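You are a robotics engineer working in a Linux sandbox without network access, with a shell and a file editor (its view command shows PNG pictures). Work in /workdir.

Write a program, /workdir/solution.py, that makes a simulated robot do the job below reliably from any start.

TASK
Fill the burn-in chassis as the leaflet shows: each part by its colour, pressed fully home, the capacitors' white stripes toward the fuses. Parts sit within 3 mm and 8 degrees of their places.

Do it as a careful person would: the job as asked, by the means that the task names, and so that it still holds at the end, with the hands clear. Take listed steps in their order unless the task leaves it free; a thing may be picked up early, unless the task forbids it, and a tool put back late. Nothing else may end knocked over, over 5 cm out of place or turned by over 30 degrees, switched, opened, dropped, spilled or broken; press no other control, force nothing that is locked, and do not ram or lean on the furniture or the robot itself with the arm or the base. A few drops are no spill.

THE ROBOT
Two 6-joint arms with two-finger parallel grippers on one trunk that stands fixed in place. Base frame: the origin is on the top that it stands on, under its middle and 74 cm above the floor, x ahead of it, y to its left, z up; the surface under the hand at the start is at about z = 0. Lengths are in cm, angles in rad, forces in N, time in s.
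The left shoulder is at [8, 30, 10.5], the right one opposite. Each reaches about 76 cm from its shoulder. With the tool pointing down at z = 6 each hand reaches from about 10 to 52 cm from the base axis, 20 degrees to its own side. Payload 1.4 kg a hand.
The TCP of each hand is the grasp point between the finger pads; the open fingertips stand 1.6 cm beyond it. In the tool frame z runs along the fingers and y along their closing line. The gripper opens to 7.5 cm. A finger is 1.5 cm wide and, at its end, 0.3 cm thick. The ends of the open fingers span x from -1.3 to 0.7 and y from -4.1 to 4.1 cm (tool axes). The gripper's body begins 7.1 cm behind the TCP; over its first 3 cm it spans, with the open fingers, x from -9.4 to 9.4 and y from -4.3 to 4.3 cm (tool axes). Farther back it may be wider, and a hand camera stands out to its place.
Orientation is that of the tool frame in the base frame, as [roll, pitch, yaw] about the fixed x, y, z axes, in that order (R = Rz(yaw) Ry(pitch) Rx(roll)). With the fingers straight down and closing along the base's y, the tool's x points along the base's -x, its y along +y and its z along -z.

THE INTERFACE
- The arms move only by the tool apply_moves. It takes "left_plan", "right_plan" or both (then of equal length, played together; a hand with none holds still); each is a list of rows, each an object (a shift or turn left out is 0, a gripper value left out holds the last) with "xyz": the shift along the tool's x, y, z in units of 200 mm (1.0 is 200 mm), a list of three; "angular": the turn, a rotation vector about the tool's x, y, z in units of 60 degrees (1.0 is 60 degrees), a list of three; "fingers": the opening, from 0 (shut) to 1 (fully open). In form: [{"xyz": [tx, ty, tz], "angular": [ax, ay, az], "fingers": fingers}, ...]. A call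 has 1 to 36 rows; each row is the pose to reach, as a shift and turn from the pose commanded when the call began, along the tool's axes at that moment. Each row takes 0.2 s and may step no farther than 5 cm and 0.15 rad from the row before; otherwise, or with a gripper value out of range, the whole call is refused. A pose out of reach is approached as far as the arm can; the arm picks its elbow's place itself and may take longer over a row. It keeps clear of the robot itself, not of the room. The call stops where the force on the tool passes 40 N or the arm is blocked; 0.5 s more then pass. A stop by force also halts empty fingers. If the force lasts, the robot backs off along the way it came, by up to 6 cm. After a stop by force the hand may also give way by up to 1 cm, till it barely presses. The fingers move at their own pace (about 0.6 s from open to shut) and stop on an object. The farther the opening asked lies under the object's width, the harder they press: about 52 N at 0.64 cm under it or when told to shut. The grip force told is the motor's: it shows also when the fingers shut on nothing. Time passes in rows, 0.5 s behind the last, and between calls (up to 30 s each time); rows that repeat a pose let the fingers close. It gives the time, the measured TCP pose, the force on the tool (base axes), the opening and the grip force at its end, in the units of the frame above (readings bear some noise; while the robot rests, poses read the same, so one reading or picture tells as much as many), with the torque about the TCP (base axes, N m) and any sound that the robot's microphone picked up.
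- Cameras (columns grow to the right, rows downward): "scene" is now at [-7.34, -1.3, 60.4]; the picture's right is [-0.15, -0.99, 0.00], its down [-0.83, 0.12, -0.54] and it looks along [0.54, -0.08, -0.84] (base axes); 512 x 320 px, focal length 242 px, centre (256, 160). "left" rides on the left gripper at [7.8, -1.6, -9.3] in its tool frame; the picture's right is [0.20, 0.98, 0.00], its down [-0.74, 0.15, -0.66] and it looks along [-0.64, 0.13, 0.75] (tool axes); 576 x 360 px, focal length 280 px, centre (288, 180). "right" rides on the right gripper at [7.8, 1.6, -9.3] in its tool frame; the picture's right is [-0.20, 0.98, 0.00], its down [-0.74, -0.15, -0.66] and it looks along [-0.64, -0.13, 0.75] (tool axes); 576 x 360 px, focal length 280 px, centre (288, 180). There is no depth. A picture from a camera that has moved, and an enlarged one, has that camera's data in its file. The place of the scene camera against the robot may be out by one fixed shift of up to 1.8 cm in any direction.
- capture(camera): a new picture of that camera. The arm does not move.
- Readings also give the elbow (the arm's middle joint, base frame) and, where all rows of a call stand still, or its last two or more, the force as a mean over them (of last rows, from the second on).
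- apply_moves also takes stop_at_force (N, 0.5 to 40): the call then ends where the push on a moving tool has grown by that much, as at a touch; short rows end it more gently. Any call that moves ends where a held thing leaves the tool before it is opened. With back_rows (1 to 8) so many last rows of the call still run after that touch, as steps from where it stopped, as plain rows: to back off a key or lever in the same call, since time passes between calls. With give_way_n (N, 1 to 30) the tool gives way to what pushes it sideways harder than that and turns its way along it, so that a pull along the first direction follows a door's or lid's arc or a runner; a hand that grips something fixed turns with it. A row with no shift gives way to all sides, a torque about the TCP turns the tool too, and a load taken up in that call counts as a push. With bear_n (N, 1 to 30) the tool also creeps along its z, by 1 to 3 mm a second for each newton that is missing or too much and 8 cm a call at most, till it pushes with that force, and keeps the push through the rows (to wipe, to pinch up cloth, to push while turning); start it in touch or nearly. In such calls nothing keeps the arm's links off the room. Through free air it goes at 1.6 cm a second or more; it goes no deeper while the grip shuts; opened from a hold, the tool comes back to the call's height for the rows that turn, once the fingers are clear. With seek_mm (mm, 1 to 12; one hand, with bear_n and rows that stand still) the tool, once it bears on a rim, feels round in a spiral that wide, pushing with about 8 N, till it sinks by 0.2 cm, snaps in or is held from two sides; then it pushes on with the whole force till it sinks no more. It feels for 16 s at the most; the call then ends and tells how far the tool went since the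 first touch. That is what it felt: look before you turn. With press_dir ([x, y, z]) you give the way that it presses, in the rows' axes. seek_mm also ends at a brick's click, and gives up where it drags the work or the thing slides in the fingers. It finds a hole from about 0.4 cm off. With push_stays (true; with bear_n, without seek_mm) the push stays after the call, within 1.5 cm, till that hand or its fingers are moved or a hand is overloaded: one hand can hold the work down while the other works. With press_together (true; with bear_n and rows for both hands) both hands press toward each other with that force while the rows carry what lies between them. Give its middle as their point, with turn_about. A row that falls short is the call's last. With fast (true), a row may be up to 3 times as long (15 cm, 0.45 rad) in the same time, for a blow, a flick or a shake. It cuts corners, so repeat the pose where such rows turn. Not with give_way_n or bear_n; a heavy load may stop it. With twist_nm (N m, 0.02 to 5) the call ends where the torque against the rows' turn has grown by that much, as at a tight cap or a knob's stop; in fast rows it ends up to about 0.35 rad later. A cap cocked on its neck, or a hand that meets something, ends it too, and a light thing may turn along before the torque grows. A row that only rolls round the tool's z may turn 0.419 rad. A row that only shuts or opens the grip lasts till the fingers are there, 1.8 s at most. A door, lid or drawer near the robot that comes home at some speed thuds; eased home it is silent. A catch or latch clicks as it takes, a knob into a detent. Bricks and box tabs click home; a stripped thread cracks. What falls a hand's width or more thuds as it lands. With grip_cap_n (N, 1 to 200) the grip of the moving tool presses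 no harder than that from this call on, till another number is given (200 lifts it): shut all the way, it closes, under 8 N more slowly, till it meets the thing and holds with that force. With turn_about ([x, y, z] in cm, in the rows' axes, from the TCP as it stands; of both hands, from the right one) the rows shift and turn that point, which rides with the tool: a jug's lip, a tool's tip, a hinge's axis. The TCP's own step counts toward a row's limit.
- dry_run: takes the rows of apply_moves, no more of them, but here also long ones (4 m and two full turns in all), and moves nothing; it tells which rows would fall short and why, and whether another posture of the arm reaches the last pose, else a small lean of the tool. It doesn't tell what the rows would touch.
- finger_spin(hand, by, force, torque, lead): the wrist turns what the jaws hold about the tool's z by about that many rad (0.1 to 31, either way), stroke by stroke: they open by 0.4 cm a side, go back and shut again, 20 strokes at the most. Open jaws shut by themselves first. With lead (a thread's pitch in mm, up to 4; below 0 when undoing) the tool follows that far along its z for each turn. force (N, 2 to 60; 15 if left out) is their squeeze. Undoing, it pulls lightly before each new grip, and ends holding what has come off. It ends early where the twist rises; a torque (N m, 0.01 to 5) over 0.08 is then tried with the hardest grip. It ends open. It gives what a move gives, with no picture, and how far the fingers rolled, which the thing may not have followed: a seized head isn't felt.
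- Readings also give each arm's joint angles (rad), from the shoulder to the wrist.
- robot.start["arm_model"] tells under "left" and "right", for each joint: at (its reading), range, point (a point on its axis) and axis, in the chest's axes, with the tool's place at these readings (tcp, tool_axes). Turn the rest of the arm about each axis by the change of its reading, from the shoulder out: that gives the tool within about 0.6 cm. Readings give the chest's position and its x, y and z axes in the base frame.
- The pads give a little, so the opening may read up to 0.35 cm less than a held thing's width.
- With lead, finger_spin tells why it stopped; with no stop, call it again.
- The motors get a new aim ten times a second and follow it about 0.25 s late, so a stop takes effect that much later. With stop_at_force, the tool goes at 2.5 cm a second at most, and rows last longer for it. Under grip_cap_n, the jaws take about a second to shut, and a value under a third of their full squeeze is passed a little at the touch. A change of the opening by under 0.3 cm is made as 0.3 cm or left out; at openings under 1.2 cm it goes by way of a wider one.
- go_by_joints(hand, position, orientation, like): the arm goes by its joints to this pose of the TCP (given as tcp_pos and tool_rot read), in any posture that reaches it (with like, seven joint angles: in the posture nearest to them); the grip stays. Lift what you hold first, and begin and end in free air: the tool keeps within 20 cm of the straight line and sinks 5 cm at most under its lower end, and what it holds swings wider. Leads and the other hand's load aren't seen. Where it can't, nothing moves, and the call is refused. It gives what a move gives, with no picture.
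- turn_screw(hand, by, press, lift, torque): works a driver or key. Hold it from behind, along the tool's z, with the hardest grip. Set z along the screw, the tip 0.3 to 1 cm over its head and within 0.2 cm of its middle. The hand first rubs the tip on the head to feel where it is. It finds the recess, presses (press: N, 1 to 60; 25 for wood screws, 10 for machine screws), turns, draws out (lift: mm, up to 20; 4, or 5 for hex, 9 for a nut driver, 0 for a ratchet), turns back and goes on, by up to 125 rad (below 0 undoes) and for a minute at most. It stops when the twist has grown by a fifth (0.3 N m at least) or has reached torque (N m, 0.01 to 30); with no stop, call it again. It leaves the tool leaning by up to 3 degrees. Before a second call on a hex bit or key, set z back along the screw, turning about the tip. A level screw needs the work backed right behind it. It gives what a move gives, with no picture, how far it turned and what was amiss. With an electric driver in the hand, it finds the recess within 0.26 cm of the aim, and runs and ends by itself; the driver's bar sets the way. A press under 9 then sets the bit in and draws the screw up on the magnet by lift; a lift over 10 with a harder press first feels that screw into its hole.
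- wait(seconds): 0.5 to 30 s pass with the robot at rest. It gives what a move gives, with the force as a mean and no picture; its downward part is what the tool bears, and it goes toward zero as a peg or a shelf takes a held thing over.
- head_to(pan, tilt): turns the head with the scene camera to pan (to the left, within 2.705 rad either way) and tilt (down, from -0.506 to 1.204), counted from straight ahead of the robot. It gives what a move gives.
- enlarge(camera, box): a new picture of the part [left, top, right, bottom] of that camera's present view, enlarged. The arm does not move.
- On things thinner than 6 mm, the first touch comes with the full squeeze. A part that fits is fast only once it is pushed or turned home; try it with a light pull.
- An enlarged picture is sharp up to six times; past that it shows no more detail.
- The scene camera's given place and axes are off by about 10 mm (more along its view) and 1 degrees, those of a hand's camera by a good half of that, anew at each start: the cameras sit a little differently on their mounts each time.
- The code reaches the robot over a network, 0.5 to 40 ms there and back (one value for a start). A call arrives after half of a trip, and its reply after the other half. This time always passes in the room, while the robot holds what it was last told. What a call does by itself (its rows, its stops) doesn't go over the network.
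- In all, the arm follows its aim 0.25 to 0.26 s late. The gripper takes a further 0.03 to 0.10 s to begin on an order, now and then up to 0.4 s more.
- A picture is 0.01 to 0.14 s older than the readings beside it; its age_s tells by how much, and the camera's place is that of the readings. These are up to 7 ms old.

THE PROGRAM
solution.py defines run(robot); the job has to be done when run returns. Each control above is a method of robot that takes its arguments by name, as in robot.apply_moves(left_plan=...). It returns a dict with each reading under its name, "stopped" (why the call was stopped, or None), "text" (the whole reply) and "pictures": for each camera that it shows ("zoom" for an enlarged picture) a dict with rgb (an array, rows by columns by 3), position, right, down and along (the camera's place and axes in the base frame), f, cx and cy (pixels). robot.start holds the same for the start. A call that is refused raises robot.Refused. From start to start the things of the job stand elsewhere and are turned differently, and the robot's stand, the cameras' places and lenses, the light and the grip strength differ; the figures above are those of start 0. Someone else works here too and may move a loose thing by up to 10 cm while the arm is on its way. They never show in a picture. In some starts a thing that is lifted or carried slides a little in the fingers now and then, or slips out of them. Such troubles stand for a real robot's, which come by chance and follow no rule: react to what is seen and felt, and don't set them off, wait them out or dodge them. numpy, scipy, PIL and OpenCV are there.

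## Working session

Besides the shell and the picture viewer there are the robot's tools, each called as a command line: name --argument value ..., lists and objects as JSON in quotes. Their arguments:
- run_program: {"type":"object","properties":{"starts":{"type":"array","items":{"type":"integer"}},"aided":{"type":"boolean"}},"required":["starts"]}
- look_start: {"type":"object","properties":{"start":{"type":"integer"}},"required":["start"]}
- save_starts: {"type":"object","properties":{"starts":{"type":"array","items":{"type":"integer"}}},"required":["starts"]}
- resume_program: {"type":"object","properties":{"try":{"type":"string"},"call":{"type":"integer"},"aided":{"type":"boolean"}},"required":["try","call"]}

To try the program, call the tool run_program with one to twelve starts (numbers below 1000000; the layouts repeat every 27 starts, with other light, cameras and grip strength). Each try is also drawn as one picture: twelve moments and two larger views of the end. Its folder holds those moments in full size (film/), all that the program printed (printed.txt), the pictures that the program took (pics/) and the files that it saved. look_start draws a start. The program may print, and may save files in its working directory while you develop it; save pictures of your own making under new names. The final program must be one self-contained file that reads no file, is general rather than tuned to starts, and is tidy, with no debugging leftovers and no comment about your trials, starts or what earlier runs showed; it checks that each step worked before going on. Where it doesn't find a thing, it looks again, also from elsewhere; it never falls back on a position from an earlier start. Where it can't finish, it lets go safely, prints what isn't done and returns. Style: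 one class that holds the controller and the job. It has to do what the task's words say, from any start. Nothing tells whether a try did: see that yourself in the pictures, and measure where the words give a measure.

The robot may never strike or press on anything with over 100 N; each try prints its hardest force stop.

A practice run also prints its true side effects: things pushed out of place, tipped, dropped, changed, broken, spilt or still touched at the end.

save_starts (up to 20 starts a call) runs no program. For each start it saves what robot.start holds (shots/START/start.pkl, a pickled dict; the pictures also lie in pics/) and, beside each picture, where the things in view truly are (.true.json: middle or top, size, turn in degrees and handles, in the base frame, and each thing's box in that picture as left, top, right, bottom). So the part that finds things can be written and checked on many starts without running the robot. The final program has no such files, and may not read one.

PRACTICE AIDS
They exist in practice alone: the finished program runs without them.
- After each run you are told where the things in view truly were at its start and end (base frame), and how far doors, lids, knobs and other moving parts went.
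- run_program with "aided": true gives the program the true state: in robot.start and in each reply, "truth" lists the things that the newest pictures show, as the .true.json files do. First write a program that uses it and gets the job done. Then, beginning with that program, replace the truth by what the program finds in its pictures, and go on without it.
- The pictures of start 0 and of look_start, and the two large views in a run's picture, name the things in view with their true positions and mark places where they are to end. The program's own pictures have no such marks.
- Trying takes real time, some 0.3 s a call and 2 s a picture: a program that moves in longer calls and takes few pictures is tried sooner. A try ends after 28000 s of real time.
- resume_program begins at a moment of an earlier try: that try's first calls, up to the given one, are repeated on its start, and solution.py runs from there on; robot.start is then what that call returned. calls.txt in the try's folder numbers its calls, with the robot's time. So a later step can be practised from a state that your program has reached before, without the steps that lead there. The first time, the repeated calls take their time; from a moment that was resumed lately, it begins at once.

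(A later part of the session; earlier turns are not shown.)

```bash
cd /workdir && ls -la src dev && wc -l src/*.py
```

```text
dev:
total 228
drwxr-xr-x 2 agent agent 4096 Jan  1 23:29 .
drwxr-xr-x 9 agent agent 4096 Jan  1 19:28 ..
-rw-r--r-- 1 agent agent 3052 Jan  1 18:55 base.py
-rw-r--r-- 1 agent agent 5490 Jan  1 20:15 ctl.py
-rw-r--r-- 1 agent agent  349 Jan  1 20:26 data.py
-rw-r--r-- 1 agent agent  805 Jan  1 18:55 e1.py
-rw-r--r-- 1 agent agent 3329 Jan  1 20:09 e10.py
-rw-r--r-- 1 agent agent 1489 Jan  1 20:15 e11.py
-rw-r--r-- 1 agent agent  204 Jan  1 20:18 e12.py
-rw-r--r-- 1 agent agent 2755 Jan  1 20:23 e13.py
-rw-r--r-- 1 agent agent 1090 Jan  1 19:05 e2.py
-rw-r--r-- 1 agent agent 1196 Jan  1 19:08 e3.py
-rw-r--r-- 1 agent agent  998 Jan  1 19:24 e4.py
-rw-r--r-- 1 agent agent 1585 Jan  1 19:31 e5.py
-rw-r--r-- 1 agent agent 1627 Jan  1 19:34 e6.py
-rw-r--r-- 1 agent agent 1917 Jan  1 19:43 e7.py
-rw-r--r-- 1 agent agent 1579 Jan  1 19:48 e8.py
-rw-r--r-- 1 agent agent 1230 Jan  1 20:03 e9.py
-rw-r--r-- 1 agent agent  514 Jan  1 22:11 ed.py
-rw-r--r-- 1 agent agent 1068 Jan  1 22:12 f1.py
-rw-r--r-- 1 agent agent 2996 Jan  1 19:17 fitcal.py
-rw-r--r-- 1 agent agent   92 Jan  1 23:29 full.py
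-rw-r--r-- 1 agent agent 1620 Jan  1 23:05 harness.py
-rw-r--r-- 1 agent agent 1783 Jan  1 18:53 kin.py
-rw-r--r-- 1 agent agent 2400 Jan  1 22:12 lib.py
-rwxr-xr-x 1 agent agent  178 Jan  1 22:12 mk.sh
-rw-r--r-- 1 agent agent 1290 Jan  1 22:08 mont.py
-rw-r--r-- 1 agent agent 1723 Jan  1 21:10 r1.py
-rw-r--r-- 1 agent agent 1558 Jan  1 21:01 r2.py
-rw-r--r-- 1 agent agent 1141 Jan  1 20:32 s1.py
-rw-r--r-- 1 agent agent  738 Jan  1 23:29 sm.py
-rw-r--r-- 1 agent agent 1911 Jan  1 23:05 store.py
-rw-r--r-- 1 agent agent 1055 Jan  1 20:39 t1.py
-rw-r--r-- 1 agent agent 1400 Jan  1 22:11 t10.py
-rw-r--r-- 1 agent agent 1669 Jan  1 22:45 t11.py
-rw-r--r-- 1 agent agent  940 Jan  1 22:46 t12.py
-rw-r--r-- 1 agent agent 1740 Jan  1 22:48 t13.py
-rw-r--r-- 1 agent agent 1010 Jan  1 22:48 t14.py
-rw-r--r-- 1 agent agent 1768 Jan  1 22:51 t15.py
-rw-r--r-- 1 agent agent 1926 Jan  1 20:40 t2.py
-rw-r--r-- 1 agent agent  486 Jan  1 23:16 t20.py
-rw-r--r-- 1 agent agent  669 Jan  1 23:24 t21.py
-rw-r--r-- 1 agent agent 1272 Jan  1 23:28 t22.py
-rw-r--r-- 1 agent agent 1489 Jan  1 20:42 t3.py
-rw-r--r-- 1 agent agent 1507 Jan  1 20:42 t4.py
-rw-r--r-- 1 agent agent 1527 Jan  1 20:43 t5.py
-rw-r--r-- 1 agent agent 1678 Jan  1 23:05 t6.py
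-rw-r--r-- 1 agent agent 1777 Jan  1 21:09 t7.py
-rw-r--r-- 1 agent agent  889 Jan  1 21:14 t8.py
-rw-r--r-- 1 agent agent  829 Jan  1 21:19 t9.py
-rw-r--r-- 1 agent agent 4852 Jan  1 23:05 trace.py
-rw-r--r-- 1 agent agent 3415 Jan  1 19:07 vis0.py
-rw-r--r-- 1 agent agent 3351 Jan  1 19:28 vis1.py
-rw-r--r-- 1 agent agent 1253 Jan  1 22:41 x1.py
-rw-r--r-- 1 agent agent 1222 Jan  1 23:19 x2.py

src:
total 140
drwxr-xr-x 2 agent agent  4096 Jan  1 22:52 .
drwxr-xr-x 9 agent agent  4096 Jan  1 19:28 ..
-rw-r--r-- 1 agent agent   704 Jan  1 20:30 00_head.py
-rw-r--r-- 1 agent agent  7325 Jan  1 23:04 10_geom.py
-rw-r--r-- 1 agent agent 10272 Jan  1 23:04 20_models.py
-rw-r--r-- 1 agent agent  5091 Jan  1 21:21 25_hand.py
-rw-r--r-- 1 agent agent 19571 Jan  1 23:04 30_vision.py
-rw-r--r-- 1 agent agent  6548 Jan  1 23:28 35_find.py
-rw-r--r-- 1 agent agent  8139 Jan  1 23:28 40_plan.py
-rw-r--r-- 1 agent agent 12168 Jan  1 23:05 50_ctl.py
-rw-r--r-- 1 agent agent 11542 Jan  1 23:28 55_cal.py
-rw-r--r-- 1 agent agent 11450 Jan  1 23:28 60_plan.py
-rw-r--r-- 1 agent agent 20795 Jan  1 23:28 70_job.py
-rw-r--r-- 1 agent agent    50 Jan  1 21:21 90_run.py
    18 src/00_head.py
   183 src/10_geom.py
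   206 src/20_models.py
   102 src/25_hand.py
   370 src/30_vision.py
   126 src/35_find.py
   163 src/40_plan.py
   235 src/50_ctl.py
   210 src/55_cal.py
   175 src/60_plan.py
   428 src/70_job.py
     4 src/90_run.py
  2220 total
```

```bash
cd /workdir && cat src/00*.py src/10*.py src/20*.py src/25*.py
```

```text
"""Fill the burn-in chassis as its leaflet shows.

Each part is found with the head and hand cameras, picked up however it lies, passed from
hand to hand until it is held pins down, lined up over its socket by eye and pressed home.

Lengths are in cm. The world frame lies on the table under the middle of the chassis, with x
from the fuses to the capacitors. A part's frame lies in the middle of its body, with z along
its pins and, on a capacitor, x toward the stripe.
"""
from itertools import product
from types import SimpleNamespace as Record

import cv2
import numpy as np
from scipy.optimize import least_squares
from scipy.spatial import ConvexHull
from scipy.spatial.transform import Rotation


# ---------------------------------------------------------------- geometry

EX, EY, EZ = np.eye(3)
DOWN = np.diag([-1.0, 1.0, -1.0])
HALF_TURN = np.diag([-1.0, -1.0, 1.0, 1.0])


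def length(v):
    return np.linalg.norm(v, axis=-1)


def unit(v):
    return v / np.maximum(length(v), 1e-9)[..., None]


def ramp(x, low, high):
    return np.clip((x - low) / (high - low), 0, 1)


def turn(vector):
    """Rotation matrices of rotation vectors."""
    vector = np.array(vector, float)
    return Rotation.from_rotvec(vector.reshape(-1, 3)).as_matrix().reshape(vector.shape + (3,))


def about(axis, angle):
    return turn(np.asarray(angle, float)[..., None] * axis)


def rotvec(matrix):
    return Rotation.from_matrix(matrix.reshape(-1, 3, 3)).as_rotvec().reshape(matrix.shape[:-1])


def rigid(rotation=np.eye(3), at=(0, 0, 0)):
    """Poses from rotations and positions."""
    at = np.asarray(at, float)
    pose = np.zeros(np.broadcast_shapes(rotation.shape[:-2], at.shape[:-1]) + (4, 4))
    pose[..., :3, :3], pose[..., :3, 3], pose[..., 3, 3] = rotation, at, 1
    return pose


def shift(vector):
    return rigid(at=vector)


def invert(pose):
    back = pose[..., :3, :3].swapaxes(-1, -2)
    return rigid(back, -(back @ pose[..., :3, 3:])[..., 0])


def carry(pose, points):
    """The points (n, 3) as each of the poses carries them."""
    return np.asarray(points) @ pose[..., :3, :3].swapaxes(-1, -2) + pose[..., None, :3, 3]


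def nudge(pose, step):
    """The pose shifted by step[:3] and turned about its own origin by step[3:]."""
    step = np.asarray(step, float)
    return rigid(turn(step[..., 3:]) @ pose[..., :3, :3], pose[..., :3, 3] + step[..., :3])


def gap(start, end):
    """The step that nudges one pose to the other."""
    spin = rotvec(end[..., :3, :3] @ start[..., :3, :3].swapaxes(-1, -2))
    return np.concatenate([end[..., :3, 3] - start[..., :3, 3], spin], -1)


def levelled(pose):
    """The pose set flat on the table."""
    return rigid(about(EZ, np.arctan2(pose[1, 0], pose[0, 0])), pose[:3, 3] * (1, 1, 0))


def grid(*axes):
    return np.stack(np.meshgrid(*axes, indexing="ij"), -1).reshape(-1, len(axes)).astype(float)


def corners(centre, half):
    return np.asarray(centre) + grid(*[(-h, h) for h in half])


def drum(radius, levels, sides=12, centre=(0, 0)):
    """Corner points of an upright cylinder."""
    angle, z = grid(np.arange(sides) * 2 * np.pi / sides, levels).T
    return np.c_[centre[0] + radius * np.cos(angle), centre[1] + radius * np.sin(angle), z]


def solid(points):
    """The convex body spanned by the points: its corners and its face planes."""
    planes = np.unique(ConvexHull(points).equations.round(4) + 0.0, axis=0)
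    return Record(points=np.asarray(points, float), planes=planes)


def moved(body, pose):
    return Record(points=carry(pose, body.points), planes=body.planes @ invert(pose))


def distance(bodies, points, limit=3.0):
    """How far each point is outside the nearest body, up to the limit; negative inside."""
    flat = np.ascontiguousarray(points.reshape(-1, 3).T, np.float32)
    nearest = np.full(flat.shape[1], limit, np.float32)
    for body in bodies:
        near = np.ones(len(nearest), bool)
        for axis, low, high in zip(flat, body.points.min(0), body.points.max(0)):
            near &= (axis > np.float32(low - limit)) & (axis < np.float32(high + limit))
        index = np.flatnonzero(near)
        planes = body.planes.astype(np.float32)
        outside = (planes[:, :3] @ flat.take(index, 1) + planes[:, 3:]).max(0)
        nearest[index] = np.minimum(nearest[index], outside)
    return nearest.reshape(points.shape[:-1])


def pierce(body, origin, rays):
    """How many ray lengths from the origin each ray enters the body; infinite if it misses."""
    height = body.planes[:, :3] @ origin + body.planes[:, 3]
    rate = body.planes[:, :3] @ rays.T + 1e-12
    cross = -height[:, None] / rate
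    enter = np.where(rate < 0, cross, 0).max(0)
    leave = np.where(rate > 0, cross, np.inf).min(0)
    return np.where(enter < leave, enter, np.inf)


# ---------------------------------------------------------------- arm kinematics

JOINTS = [0, 1, 3, 4, 5, 6]


def make_chain(model, chest):
    """An arm's kinematics. Its joints count from the posture of the model, wrist squared."""
    axes = unit(np.array(model["axis"])[JOINTS]) @ chest[:3, :3].T
    signs = np.sign(np.sum(axes * [EZ, EY, EY, EY, -EX, -EZ], 1))
    limits = (np.array(model["range"]) - np.array(model["at"])[:, None])[JOINTS]
    limits = np.sort(limits * signs[:, None], 1)
    tool = Rotation.from_matrix(np.array(model["tool_axes"]).T).as_matrix()
    chain = Record(axes=axes * signs[:, None], tool=chest @ rigid(tool, model["tcp"]),
                   points=carry(chest, np.array(model["point"])[JOINTS]))
    square = np.arcsin(chain.axes[5] @ chain.axes[1]) * np.eye(6)[4]
    chain.tool, chain.points, chain.axes = forward(chain, square)
    chain.low, chain.high = limits.T - square
    points, axes = chain.points, chain.axes
    chain.wrist = points[5] + axes[5] * ((points[4] - points[5]) @ axes[5])
    return chain


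def forward(chain, q):
    """The tool's pose, and a point and the axis of each joint, at these joint angles."""
    pose, points, axes = rigid(at=np.zeros(q.shape[:-1] + (3,))), [], []
    for i, (point, axis) in enumerate(zip(chain.points, chain.axes)):
        points.append(pose[..., :3, :3] @ point + pose[..., :3, 3])
        axes.append(pose[..., :3, :3] @ axis)
        spin = about(axis, q[..., i])
        pose = pose @ rigid(spin, point - spin @ point)
    return pose @ chain.tool, np.stack(points, -2), np.stack(axes, -2)


def inverse(chain, pose):
    """The joint angles for tool poses, and whether the arm is long enough for them."""
    points, axes = chain.points, chain.axes
    side, out = axes[1], np.cross(axes[1], axes[0])
    motion = pose @ invert(chain.tool)
    wrist = motion[..., :3, :3] @ chain.wrist + motion[..., :3, 3] - points[0]
    radius = np.maximum(np.hypot(wrist @ out, wrist @ side), 1.0)
    offset = (chain.wrist - points[0]) @ side
    swing = np.arctan2(wrist @ side, wrist @ out) - np.arcsin(offset / radius)
    basis = np.array([axes[4], axes[1], axes[5]])
    rest = basis @ about(axes[0], -swing) @ motion[..., :3, :3] @ basis.T
    pitch = np.arctan2(rest[..., 0, 2], rest[..., 2, 2])
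    yaw = -np.arcsin(np.clip(rest[..., 1, 2], -1, 1))
    roll = np.arctan2(rest[..., 1, 0], rest[..., 1, 1])
    shoulder, elbow, bend, end = (np.r_[points[1:4], [chain.wrist]] - points[0]) @ (out + 1j * axes[0])
    goal = radius + 1j * (wrist @ axes[0]) - (end - bend) * np.exp(-1j * pitch) - shoulder
    upper, fore = elbow - shoulder, bend - elbow
    cosine = (abs(goal) ** 2 - abs(upper) ** 2 - abs(fore) ** 2) / (2 * abs(upper * fore))
    fold = np.arccos(np.clip(cosine, -1, 1)) + np.angle(fore / upper)
    lift = -np.angle(goal / (upper + fore * np.exp(-1j * fold)))
    flex = (pitch - lift - fold + np.pi) % (2 * np.pi) - np.pi
    return np.stack([swing, lift, fold, flex, yaw, roll], -1), abs(cosine) < 1


def jacobian(chain, q, point):
    """How a point that rides with the tool shifts, and how the tool turns, with each joint."""
    _, points, axes = forward(chain, q)
    return np.r_[np.cross(axes, point - points).T, axes.T]


# ---------------------------------------------------------------- the kit

SOCKET_TOP = 4.2
PANEL_TOP = 3.65
BOARD_TOP = 0.8
STRIPE = 0.48  # half the angle that a capacitor's stripe spans
DISC = 0.87  # radius of the bare metal on a capacitor's top

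# half: half sizes of the body; label: those of the print on its top; pin: the length of its pins;
# pins: x, y and half sizes of each of them.
KINDS = {
    "capacitor": Record(half=(1.24, 1.24, 1.97), bevel=0.15, pin=0.86, socket=(1.6, 1.6),
                        pins=[(x, 0, 0.08, 0.08) for x in (-0.5, 0.5)]),
    "relay": Record(half=(1.3, 1.4, 1.5), bevel=0.17, label=(0.6, 0.65), pin=1.1, socket=(1.7, 1.8),
                    pins=[(x, 0, 0.04, 0.26) for x in (-0.75, 0.75)]
                    + [(0, y, 0.26, 0.04) for y in (-0.8, 0.8)]),
    "link": Record(half=(0.6, 1.55, 1.29), bevel=0.33, label=(0.075, 0.95), pin=1.6, socket=(1.6, 1.9),
                   pins=[(0, y, 0.16, 0.16) for y in (-0.95, 0.95)]),
    "fuse": Record(half=(0.44, 1.45, 1.12), bevel=0.1, label=(0.25, 0.45), pin=1.16, socket=(1.6, 1.9),
                   pins=[(0, y, 0.04, 0.36) for y in (-0.8, 0.8)]),
}
COLOURS = {"relay": ("orange",), "link": ("red",), "capacitor": ("blue", "brown"), "fuse": ("blue", "yellow")}
# The parts that a patch of each colour may belong to.
LOOKALIKES = {"blue": [("capacitor", "blue"), ("fuse", "blue")], "red": [("link", "red")],
              "orange": [("capacitor", "brown"), ("relay", "orange")], "yellow": [("fuse", "yellow")]}
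FLANGE = Record(centre=(0, 0, -0.93), half=(0.53, 1.54, 0.19))  # the rim on a fuse's top

# The sockets, in the order of the leaflet's steps.
SOCKETS = {
    "C1": ("capacitor", 5.3, 10.8), "C2": ("capacitor", 5.3, 5.4),
    "C3": ("capacitor", 5.3, 0.0), "C4": ("capacitor", 5.3, -5.4),
    "K1": ("relay", -0.1, 8.1), "K2": ("relay", -0.1, 2.7), "K3": ("relay", -0.1, -2.7),
    "J1": ("link", 5.3, -10.8), "J2": ("link", -0.1, -10.8),
    "F1": ("fuse", -5.3, 10.8), "F2": ("fuse", -5.3, 5.4),
    "F3": ("fuse", -5.3, 0.0), "F4": ("fuse", -5.3, -5.4),
}
SOCKET_SPOTS = np.array([(x, y, SOCKET_TOP) for _, x, y in SOCKETS.values()])
HOLE_PLAY = 0.1  # how far a hole is wider than its pin on each side
CHASSIS_HALF = (8.7, 14.2)
HOLDERS = [(9.1, 19), (9.1, 25), (9.1, -19), (9.1, -25), (1.1, 19), (1.1, 25.5), (1.1, -19), (1.1, -25.5),
           (-6.9, 19), (-6.9, 25.5), (-6.9, -19), (-6.9, -25.5), (-12.4, 19)]

BOARD = Record(centre=(-1, 0), half=(16, 36))  # the kit board under the chassis and the holders
WORK_AREA = Record(centre=(-3, 0), half=(31, 52))  # where loose parts are looked for
TOUR = grid((8, -6, -20), (22, -22, 36, -36, 0), [1])  # where the hands' cameras look for them

# The green panel in the leaflet's view from above: its corners as places on the chassis, the
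# heights of its lower and upper edge, its width, and the standing leaflet around its middle.
PANEL_CORNERS = grid((-8.1, 8.1), (-13.5, 13.5))
PANEL_LEVELS = (2.6, 9.9)
PANEL_WIDTH = 12.9
LEAFLET = np.array([(x, y, z) for x, z in ((-3.5, 0), (10.0, 26.6), (16.0, 0)) for y in (-8.5, 33.8)])

TINT, PALE, METAL, PRINT = range(4)  # what a patch of surface looks like


def block(x, y, half, low, high):
    return corners((x, y, (low + high) / 2), (*half, (high - low) / 2))


def rounded(centre, half, bevel):
    """Points on the corners of a box with rounded edges."""
    ball = unit(grid(*[(0, 0.45, 1)] * 3)[1:]) * bevel + np.subtract(half, bevel)
    return np.concatenate([centre + ball * signs for signs in corners((0, 0, 0), (1, 1, 1))])


def spread(half, step):
    """The middles of equal pieces, about a step long, of the range from -half to half."""
    count = max(1, round(2 * half / step))
    return ((np.arange(count) + 0.5) / count * 2 - 1) * half


def box_skin(centre, half, step, look):
    """Patches on a box, as rows of position, normal, area and look."""
    faces = []
    for axis, sign in product(range(3), (-1, 1)):
        points = grid(*[[sign * h] if i == axis else spread(h, step) for i, h in enumerate(half)])
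        area = 4 * np.prod(half) / half[axis] / len(points)
        faces.append(np.c_[points + centre, np.tile([*np.eye(3)[axis] * sign, area, look], (len(points), 1))])
    return np.concatenate(faces)


def on_stripe(points, margin=0.0):
    return (abs(np.arctan2(points[:, 1], points[:, 0])) < STRIPE + margin) & (points[:, 2] < 1.35)


def part_skin(name, step):
    """Patches on a part's body, label and pins; the small ones count for more than their area."""
    kind = KINDS[name]
    skin = box_skin((0, 0, 0), kind.half, step, TINT)
    if name == "capacitor":
        radius, _, half = kind.half
        ends = skin[(skin[:, 5] != 0) & (length(skin[:, :2]) < radius)]
        ends[(ends[:, 2] < 0) & (length(ends[:, :2]) < DISC), 7] = PALE
        angle, z = grid(spread(np.pi, step / radius), spread(half, step)).T
        out = np.c_[np.cos(angle), np.sin(angle)]
        area = np.full(len(z), 4 * np.pi * radius * half / len(z))
        skin = np.r_[ends, np.c_[out * radius, z, out, 0 * z, area, 0 * z]]
        skin[on_stripe(skin), 7] = PALE
        label = skin[:0]
    else:
        label = box_skin((0, 0, 0), (*kind.label, kind.half[2]), step * 0.8, PRINT)
        label = label[label[:, 5] < 0]
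        label[:, 6] = 0.09 * skin[:, 6].sum() / len(label)
    pins = [box_skin((x, y, kind.half[2] + kind.pin / 2), (hx, hy, kind.pin / 2), step * 0.8, METAL)
            for x, y, hx, hy in kind.pins]
    pins = np.concatenate(pins)
    pins[:, 6] *= np.clip(0.25 * skin[:, 6].sum() / pins[:, 6].sum(), 1, 5)
    return np.r_[skin, label, pins]


def ring_marks(centre, radius, normal, count):
    """The edge of a round mark, as rows of position, direction into the mark and normal."""
    out = drum(1, [0], count)
    return np.c_[centre + out * radius, -out, np.tile(normal, (count, 1))]


def oblong_marks(centre, half, normal, step):
    """The edge of an oblong mark, in the same form."""
    rim = box_skin(centre, (*half, 1e-3), step, 0)
    rim = rim[rim[:, 5] == 0]
    return np.c_[rim[:, :3], -rim[:, 3:6], np.tile(normal, (len(rim), 1))]


def look_alike_turns(name):
    """The turns that leave a part's outline nearly the same; the first is no turn."""
    if name == "capacitor":
        spins = about(EY, [[0], [np.pi]]) @ about(EZ, np.arange(24) * np.pi / 12)
    else:
        spins, half = Rotation.create_group("O").as_matrix().round(), KINDS[name].half
        spins = spins[abs(abs(spins) @ half - half).max(1) < 0.4]
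        spins = spins[np.argsort(-np.trace(spins, 0, 1, 2))]
    return rigid(spins.reshape(-1, 3, 3))


def part_shape(name):
    """What the cameras and the planner know of a kind of part."""
    kind = KINDS[name]
    radius, _, half = kind.half
    pieces, marks = [rounded((0, 0, 0), kind.half, kind.bevel)], np.zeros((0, 9))
    body = corners((0, 0, 0), kind.half)
    if name == "fuse":
        pieces.append(rounded(FLANGE.centre, FLANGE.half, kind.bevel))
    if name == "capacitor":
        body = drum(radius, (-half, half))
        pieces = [np.concatenate([
            drum(radius - kind.bevel * (1 - np.cos(a)), np.array([-1, 1]) * (half - kind.bevel * (1 - np.sin(a))), 48)
            for a in np.linspace(0, np.pi / 2, 4)])]
        marks = ring_marks(-half * EZ, DISC, -EZ, 36)
        marks = marks[~on_stripe(marks, 0.2)]
        for sign, z in product((-1, 1), np.linspace(-1.6, 1.0, 20)):
            out, along, _ = about(EZ, sign * STRIPE).T
            marks = np.r_[marks, [[*out * radius + z * EZ, *-sign * along, *out]]]
        for sign, r in product((-1, 1), np.linspace(DISC + 0.1, radius - 0.1, 4)):
            out, along, _ = about(EZ, sign * STRIPE).T
            marks = np.r_[marks, [[*out * r - half * EZ, *-sign * along, *-EZ]]]
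    if name == "link":
        marks = oblong_marks(-half * EZ, kind.label, -EZ, 0.1)
    pins = np.concatenate([block(x, y, (hx, hy), half, half + kind.pin) for x, y, hx, hy in kind.pins])
    skin = part_skin(name, 1.1)
    skin = skin[skin[:, 7] <= PALE]
    return Record(name=name, turns=look_alike_turns(name), half=np.array(kind.half), pieces=pieces, marks=marks, body=solid(body),
                  pins=solid(pins), coarse=part_skin(name, 0.42), fine=part_skin(name, 0.14),
                  probes=np.r_[body, skin[:, :3]], area=skin[:, 6].sum() / 4,
                  thin=2 * max(kind.pins[0][2:]) + 0.35, gloss=0.9 if name == "capacitor" else 0.6,
                  tips=np.array([(x, y, half + kind.pin) for x, y, _, _ in kind.pins]))


def chassis_shape():
    """The white sockets with their holes, on the green panel."""
    pieces, marks = [], []
    xy = grid(spread(CHASSIS_HALF[0] - 0.3, 0.9), spread(CHASSIS_HALF[1] - 0.3, 0.9))
    white = np.zeros(len(xy), bool)
    for name, x, y in SOCKETS.values():
        kind = KINDS[name]
        pieces.append(block(x, y, kind.socket, PANEL_TOP, SOCKET_TOP))
        white |= (abs(xy - (x, y)) < kind.socket).all(1)
        for px, py, hx, hy in kind.pins:
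            centre = np.array([x + px, y + py, SOCKET_TOP])
            if hx == hy:
                marks.append(ring_marks(centre, hx + HOLE_PLAY, EZ, 10))
            else:
                marks.append(oblong_marks(centre, (hx + HOLE_PLAY, hy + HOLE_PLAY), EZ, 0.25))
    skin = np.c_[xy, np.where(white, SOCKET_TOP, PANEL_TOP), np.tile([*EZ, 0.8], (len(xy), 1)),
                 np.where(white, PALE, TINT)]
    return Record(name="chassis", pieces=pieces, marks=np.concatenate(marks), coarse=skin, gloss=0)


def home_pose(socket):
    """The pose on the chassis of a part that is fully home in the socket."""
    name, x, y = SOCKETS[socket]
    return rigid(DOWN, (x, y, SOCKET_TOP + KINDS[name].half[2]))


def chassis_bodies():
    blocks = [block(x, y, KINDS[name].socket, 0, SOCKET_TOP) for name, x, y in SOCKETS.values()]
    return [solid(points) for points in blocks + [block(0, 0, CHASSIS_HALF, 0, PANEL_TOP)]]


SHAPES = {name: part_shape(name) for name in KINDS}
CHASSIS = chassis_shape()
CHASSIS_BODIES = chassis_bodies()
GROUND = [solid(block(0, 0, (90, 90), -5, 0)), solid(block(*BOARD.centre, BOARD.half, -1, BOARD_TOP))]
HOLDER_BODIES = [solid(block(x, y, (1.9, 1.6) if (x, y) == HOLDERS[2] else (1.6, 1.9), 0, 2.6)) for x, y in HOLDERS]


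# ---------------------------------------------------------------- the gripper, in its tool frame

TIP = 1.6  # how far the fingertips stand beyond the TCP
# Cross sections of a finger: z, least and greatest x, and thickness.
FINGER = np.array([(TIP, -0.55, 0.65, 0.3), (-0.7, -2.6, 0.7, 0.7), (-4.9, -7.3, 0.7, 2.3), (-6.5, -10.0, 0.7, 2.3)])
APEX = np.array([0.7, 0, TIP])  # the corner of the shut fingertips that the hand's camera sees
PALM = Record(centre=(-4.4, 0, -8.0), half=(5.2, 4.4, 2.1))
MOTOR = Record(centre=(-4.4, 0, -15.5), half=(3.2, 3.2, 5.5))
# The points at which a gripper stands out farthest.
OUTPOSTS = np.r_[grid((-9.6, 0.8), (-4.4, 4.4), (-5.5, -10)), grid([10], (-3.6, 3.6), (-7.4, -11.8)),
                 grid((-7.6, -1.2), (-3.2, 3.2), [-21]), grid([0], (-3, 3), [TIP])]


def camera_blocks(side):
    return [Record(centre=(8.0, 1.4 * side, -9.6), half=(2.0, 2.2, 2.2)),
            Record(centre=(3.0, 0.7 * side, -10.6), half=(3.5, 2.2, 1.2))]


def finger_bodies(width, opened=0.0):
    """The fingers at this opening, with the room that they take in opening further."""
    sections = [np.array([(x, y, z) for x in (low, high) for y in (width / 2, width / 2 + thick + opened)])
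                for z, low, high, thick in FINGER]
    return [solid(np.r_[a, b] * (1, sign, 1)) for a, b in zip(sections, sections[1:]) for sign in (-1, 1)]


def hand_bodies(width, sides, opened=0.0):
    """The gripper as convex bodies, with a camera on each of the given sides."""
    blocks = [PALM, MOTOR] + [piece for side in sides for piece in camera_blocks(side)]
    return finger_bodies(width, opened) + [solid(corners(b.centre, b.half)) for b in blocks]


def finger_points(width, opened=0.0):
    """Points all over the fingers, closest together at their tips."""
    points = []
    for z in TIP - np.array([0, 0.4, 0.8, 1.2, 1.7, 2.3, 3.0, 3.8, 4.7, 5.6, 6.5]):
        low, high, thick = (np.interp(-z, -FINGER[:, 0], FINGER[:, i]) for i in (1, 2, 3))
        across = np.linspace(low, high, 3 if z > 0.5 else 5)
        points.append(grid(across, (width / 2, width / 2 + thick + opened), [z]))
    points = np.concatenate(points)
    return np.r_[points, points * (1, -1, 1)]


def bulk_points(sides):
    """Points on the rest of the gripper."""
    blocks = [PALM, MOTOR] + [piece for side in sides for piece in camera_blocks(side)]
    points = []
    for piece in blocks:
        cells = grid(*[np.linspace(-1, 1, 2 + int(h / 1.6)) for h in piece.half])
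        points.append(piece.centre + cells[abs(cells).max(1) == 1] * piece.half)
    return np.concatenate(points)


# ---------------------------------------------------------------- the robot, in its base frame

LAG = np.array([6, 6, 16, 13, 12, 12]) / 1000  # how far friction keeps each joint behind its aim
PLAY = np.array([3.7, 1.4, 0.6, 1.8, 2.0, 4.0]) / 1000  # how far each link trails its motor
SCATTER = np.array([1.3, 2.8, 4.5, 2.5, 2.0, 4.0]) / 1000  # how far a small move of a joint may miss
STIFFNESS = np.array([80, 80, 80, 40, 10, 10]) * 100.0  # N cm a radian
# How far the stand, and each arm's joints, base and tool, may be from where they are told to be.
ERROR_SIZES = np.r_[1.5, 1.5, 0.2, 0.003, 0.003, 0.02,
                    np.tile(np.repeat([0.03, 0.03, 0.4, 0.015, 0.15, 0.01], 3), 2)]
SHOULDER = np.eye(6)[1]
LIMB = 4.5  # radius of the arm's links
OPEN = 7.5
TRUNK = solid(block(-2, 0, (6, 5), 0, 65))
AISLE = solid(block(30, 66, (40, 19), -10, 80))  # kept free beside the table's left edge
MEETING_ZONE = ((16, -8, 9), (30, 8, 18))  # where a part is passed from hand to hand
PARKING = {"left": rigid(about(EY, -0.35) @ DOWN, (30, 32, 20)),
           "right": rigid(about(EZ, -1.3) @ about(EY, -0.2) @ DOWN, (13, -54, 18))}


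def friction_lag(chain, q):
    """How far each joint stays behind its aim; the shoulder's friction grows with its load."""
    _, points, axes = forward(chain, q)
    elbow, wrist = (points[2:4] - points[1]) @ np.cross(axes[1], axes[0])
    return LAG + SHOULDER * 0.137e-3 * abs(1.2 * elbow + 2.5 * wrist + 6)


def own_room(chain, q):
    """How far the gripper stays from the foot and the upper arm of its own arm."""
    pose, points, _ = forward(chain, q)
    hand = carry(pose, OUTPOSTS)
    foot, shoulder, elbow = (points[..., None, i, :] for i in range(3))
    room = []
    for start, end in ((foot - 6 * EZ, foot + 4 * EZ), (shoulder, elbow)):
        along = np.sum((hand - start) * (end - start), -1) / length(end - start) ** 2
        room.append(length(hand - start - along.clip(0, 1)[..., None] * (end - start)).min(-1))
    return np.minimum(*room) - 6.5


def limb_points(chain, q):
    """Points along the middle of the upper arm, the forearm and the wrist, five on each."""
    points = forward(chain, q)[1][..., 1:5, :]
    along = np.linspace(0, 1, 5)[:, None]
    return points[..., :-1, None, :] * (1 - along) + points[..., 1:, None, :] * along


def limb_body(line):
    ball = unit(np.r_[np.eye(3), -np.eye(3), corners((0, 0, 0), (1, 1, 1))]) * LIMB * 1.1
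    return solid(np.r_[line[0] + ball, line[-1] + ball])
```

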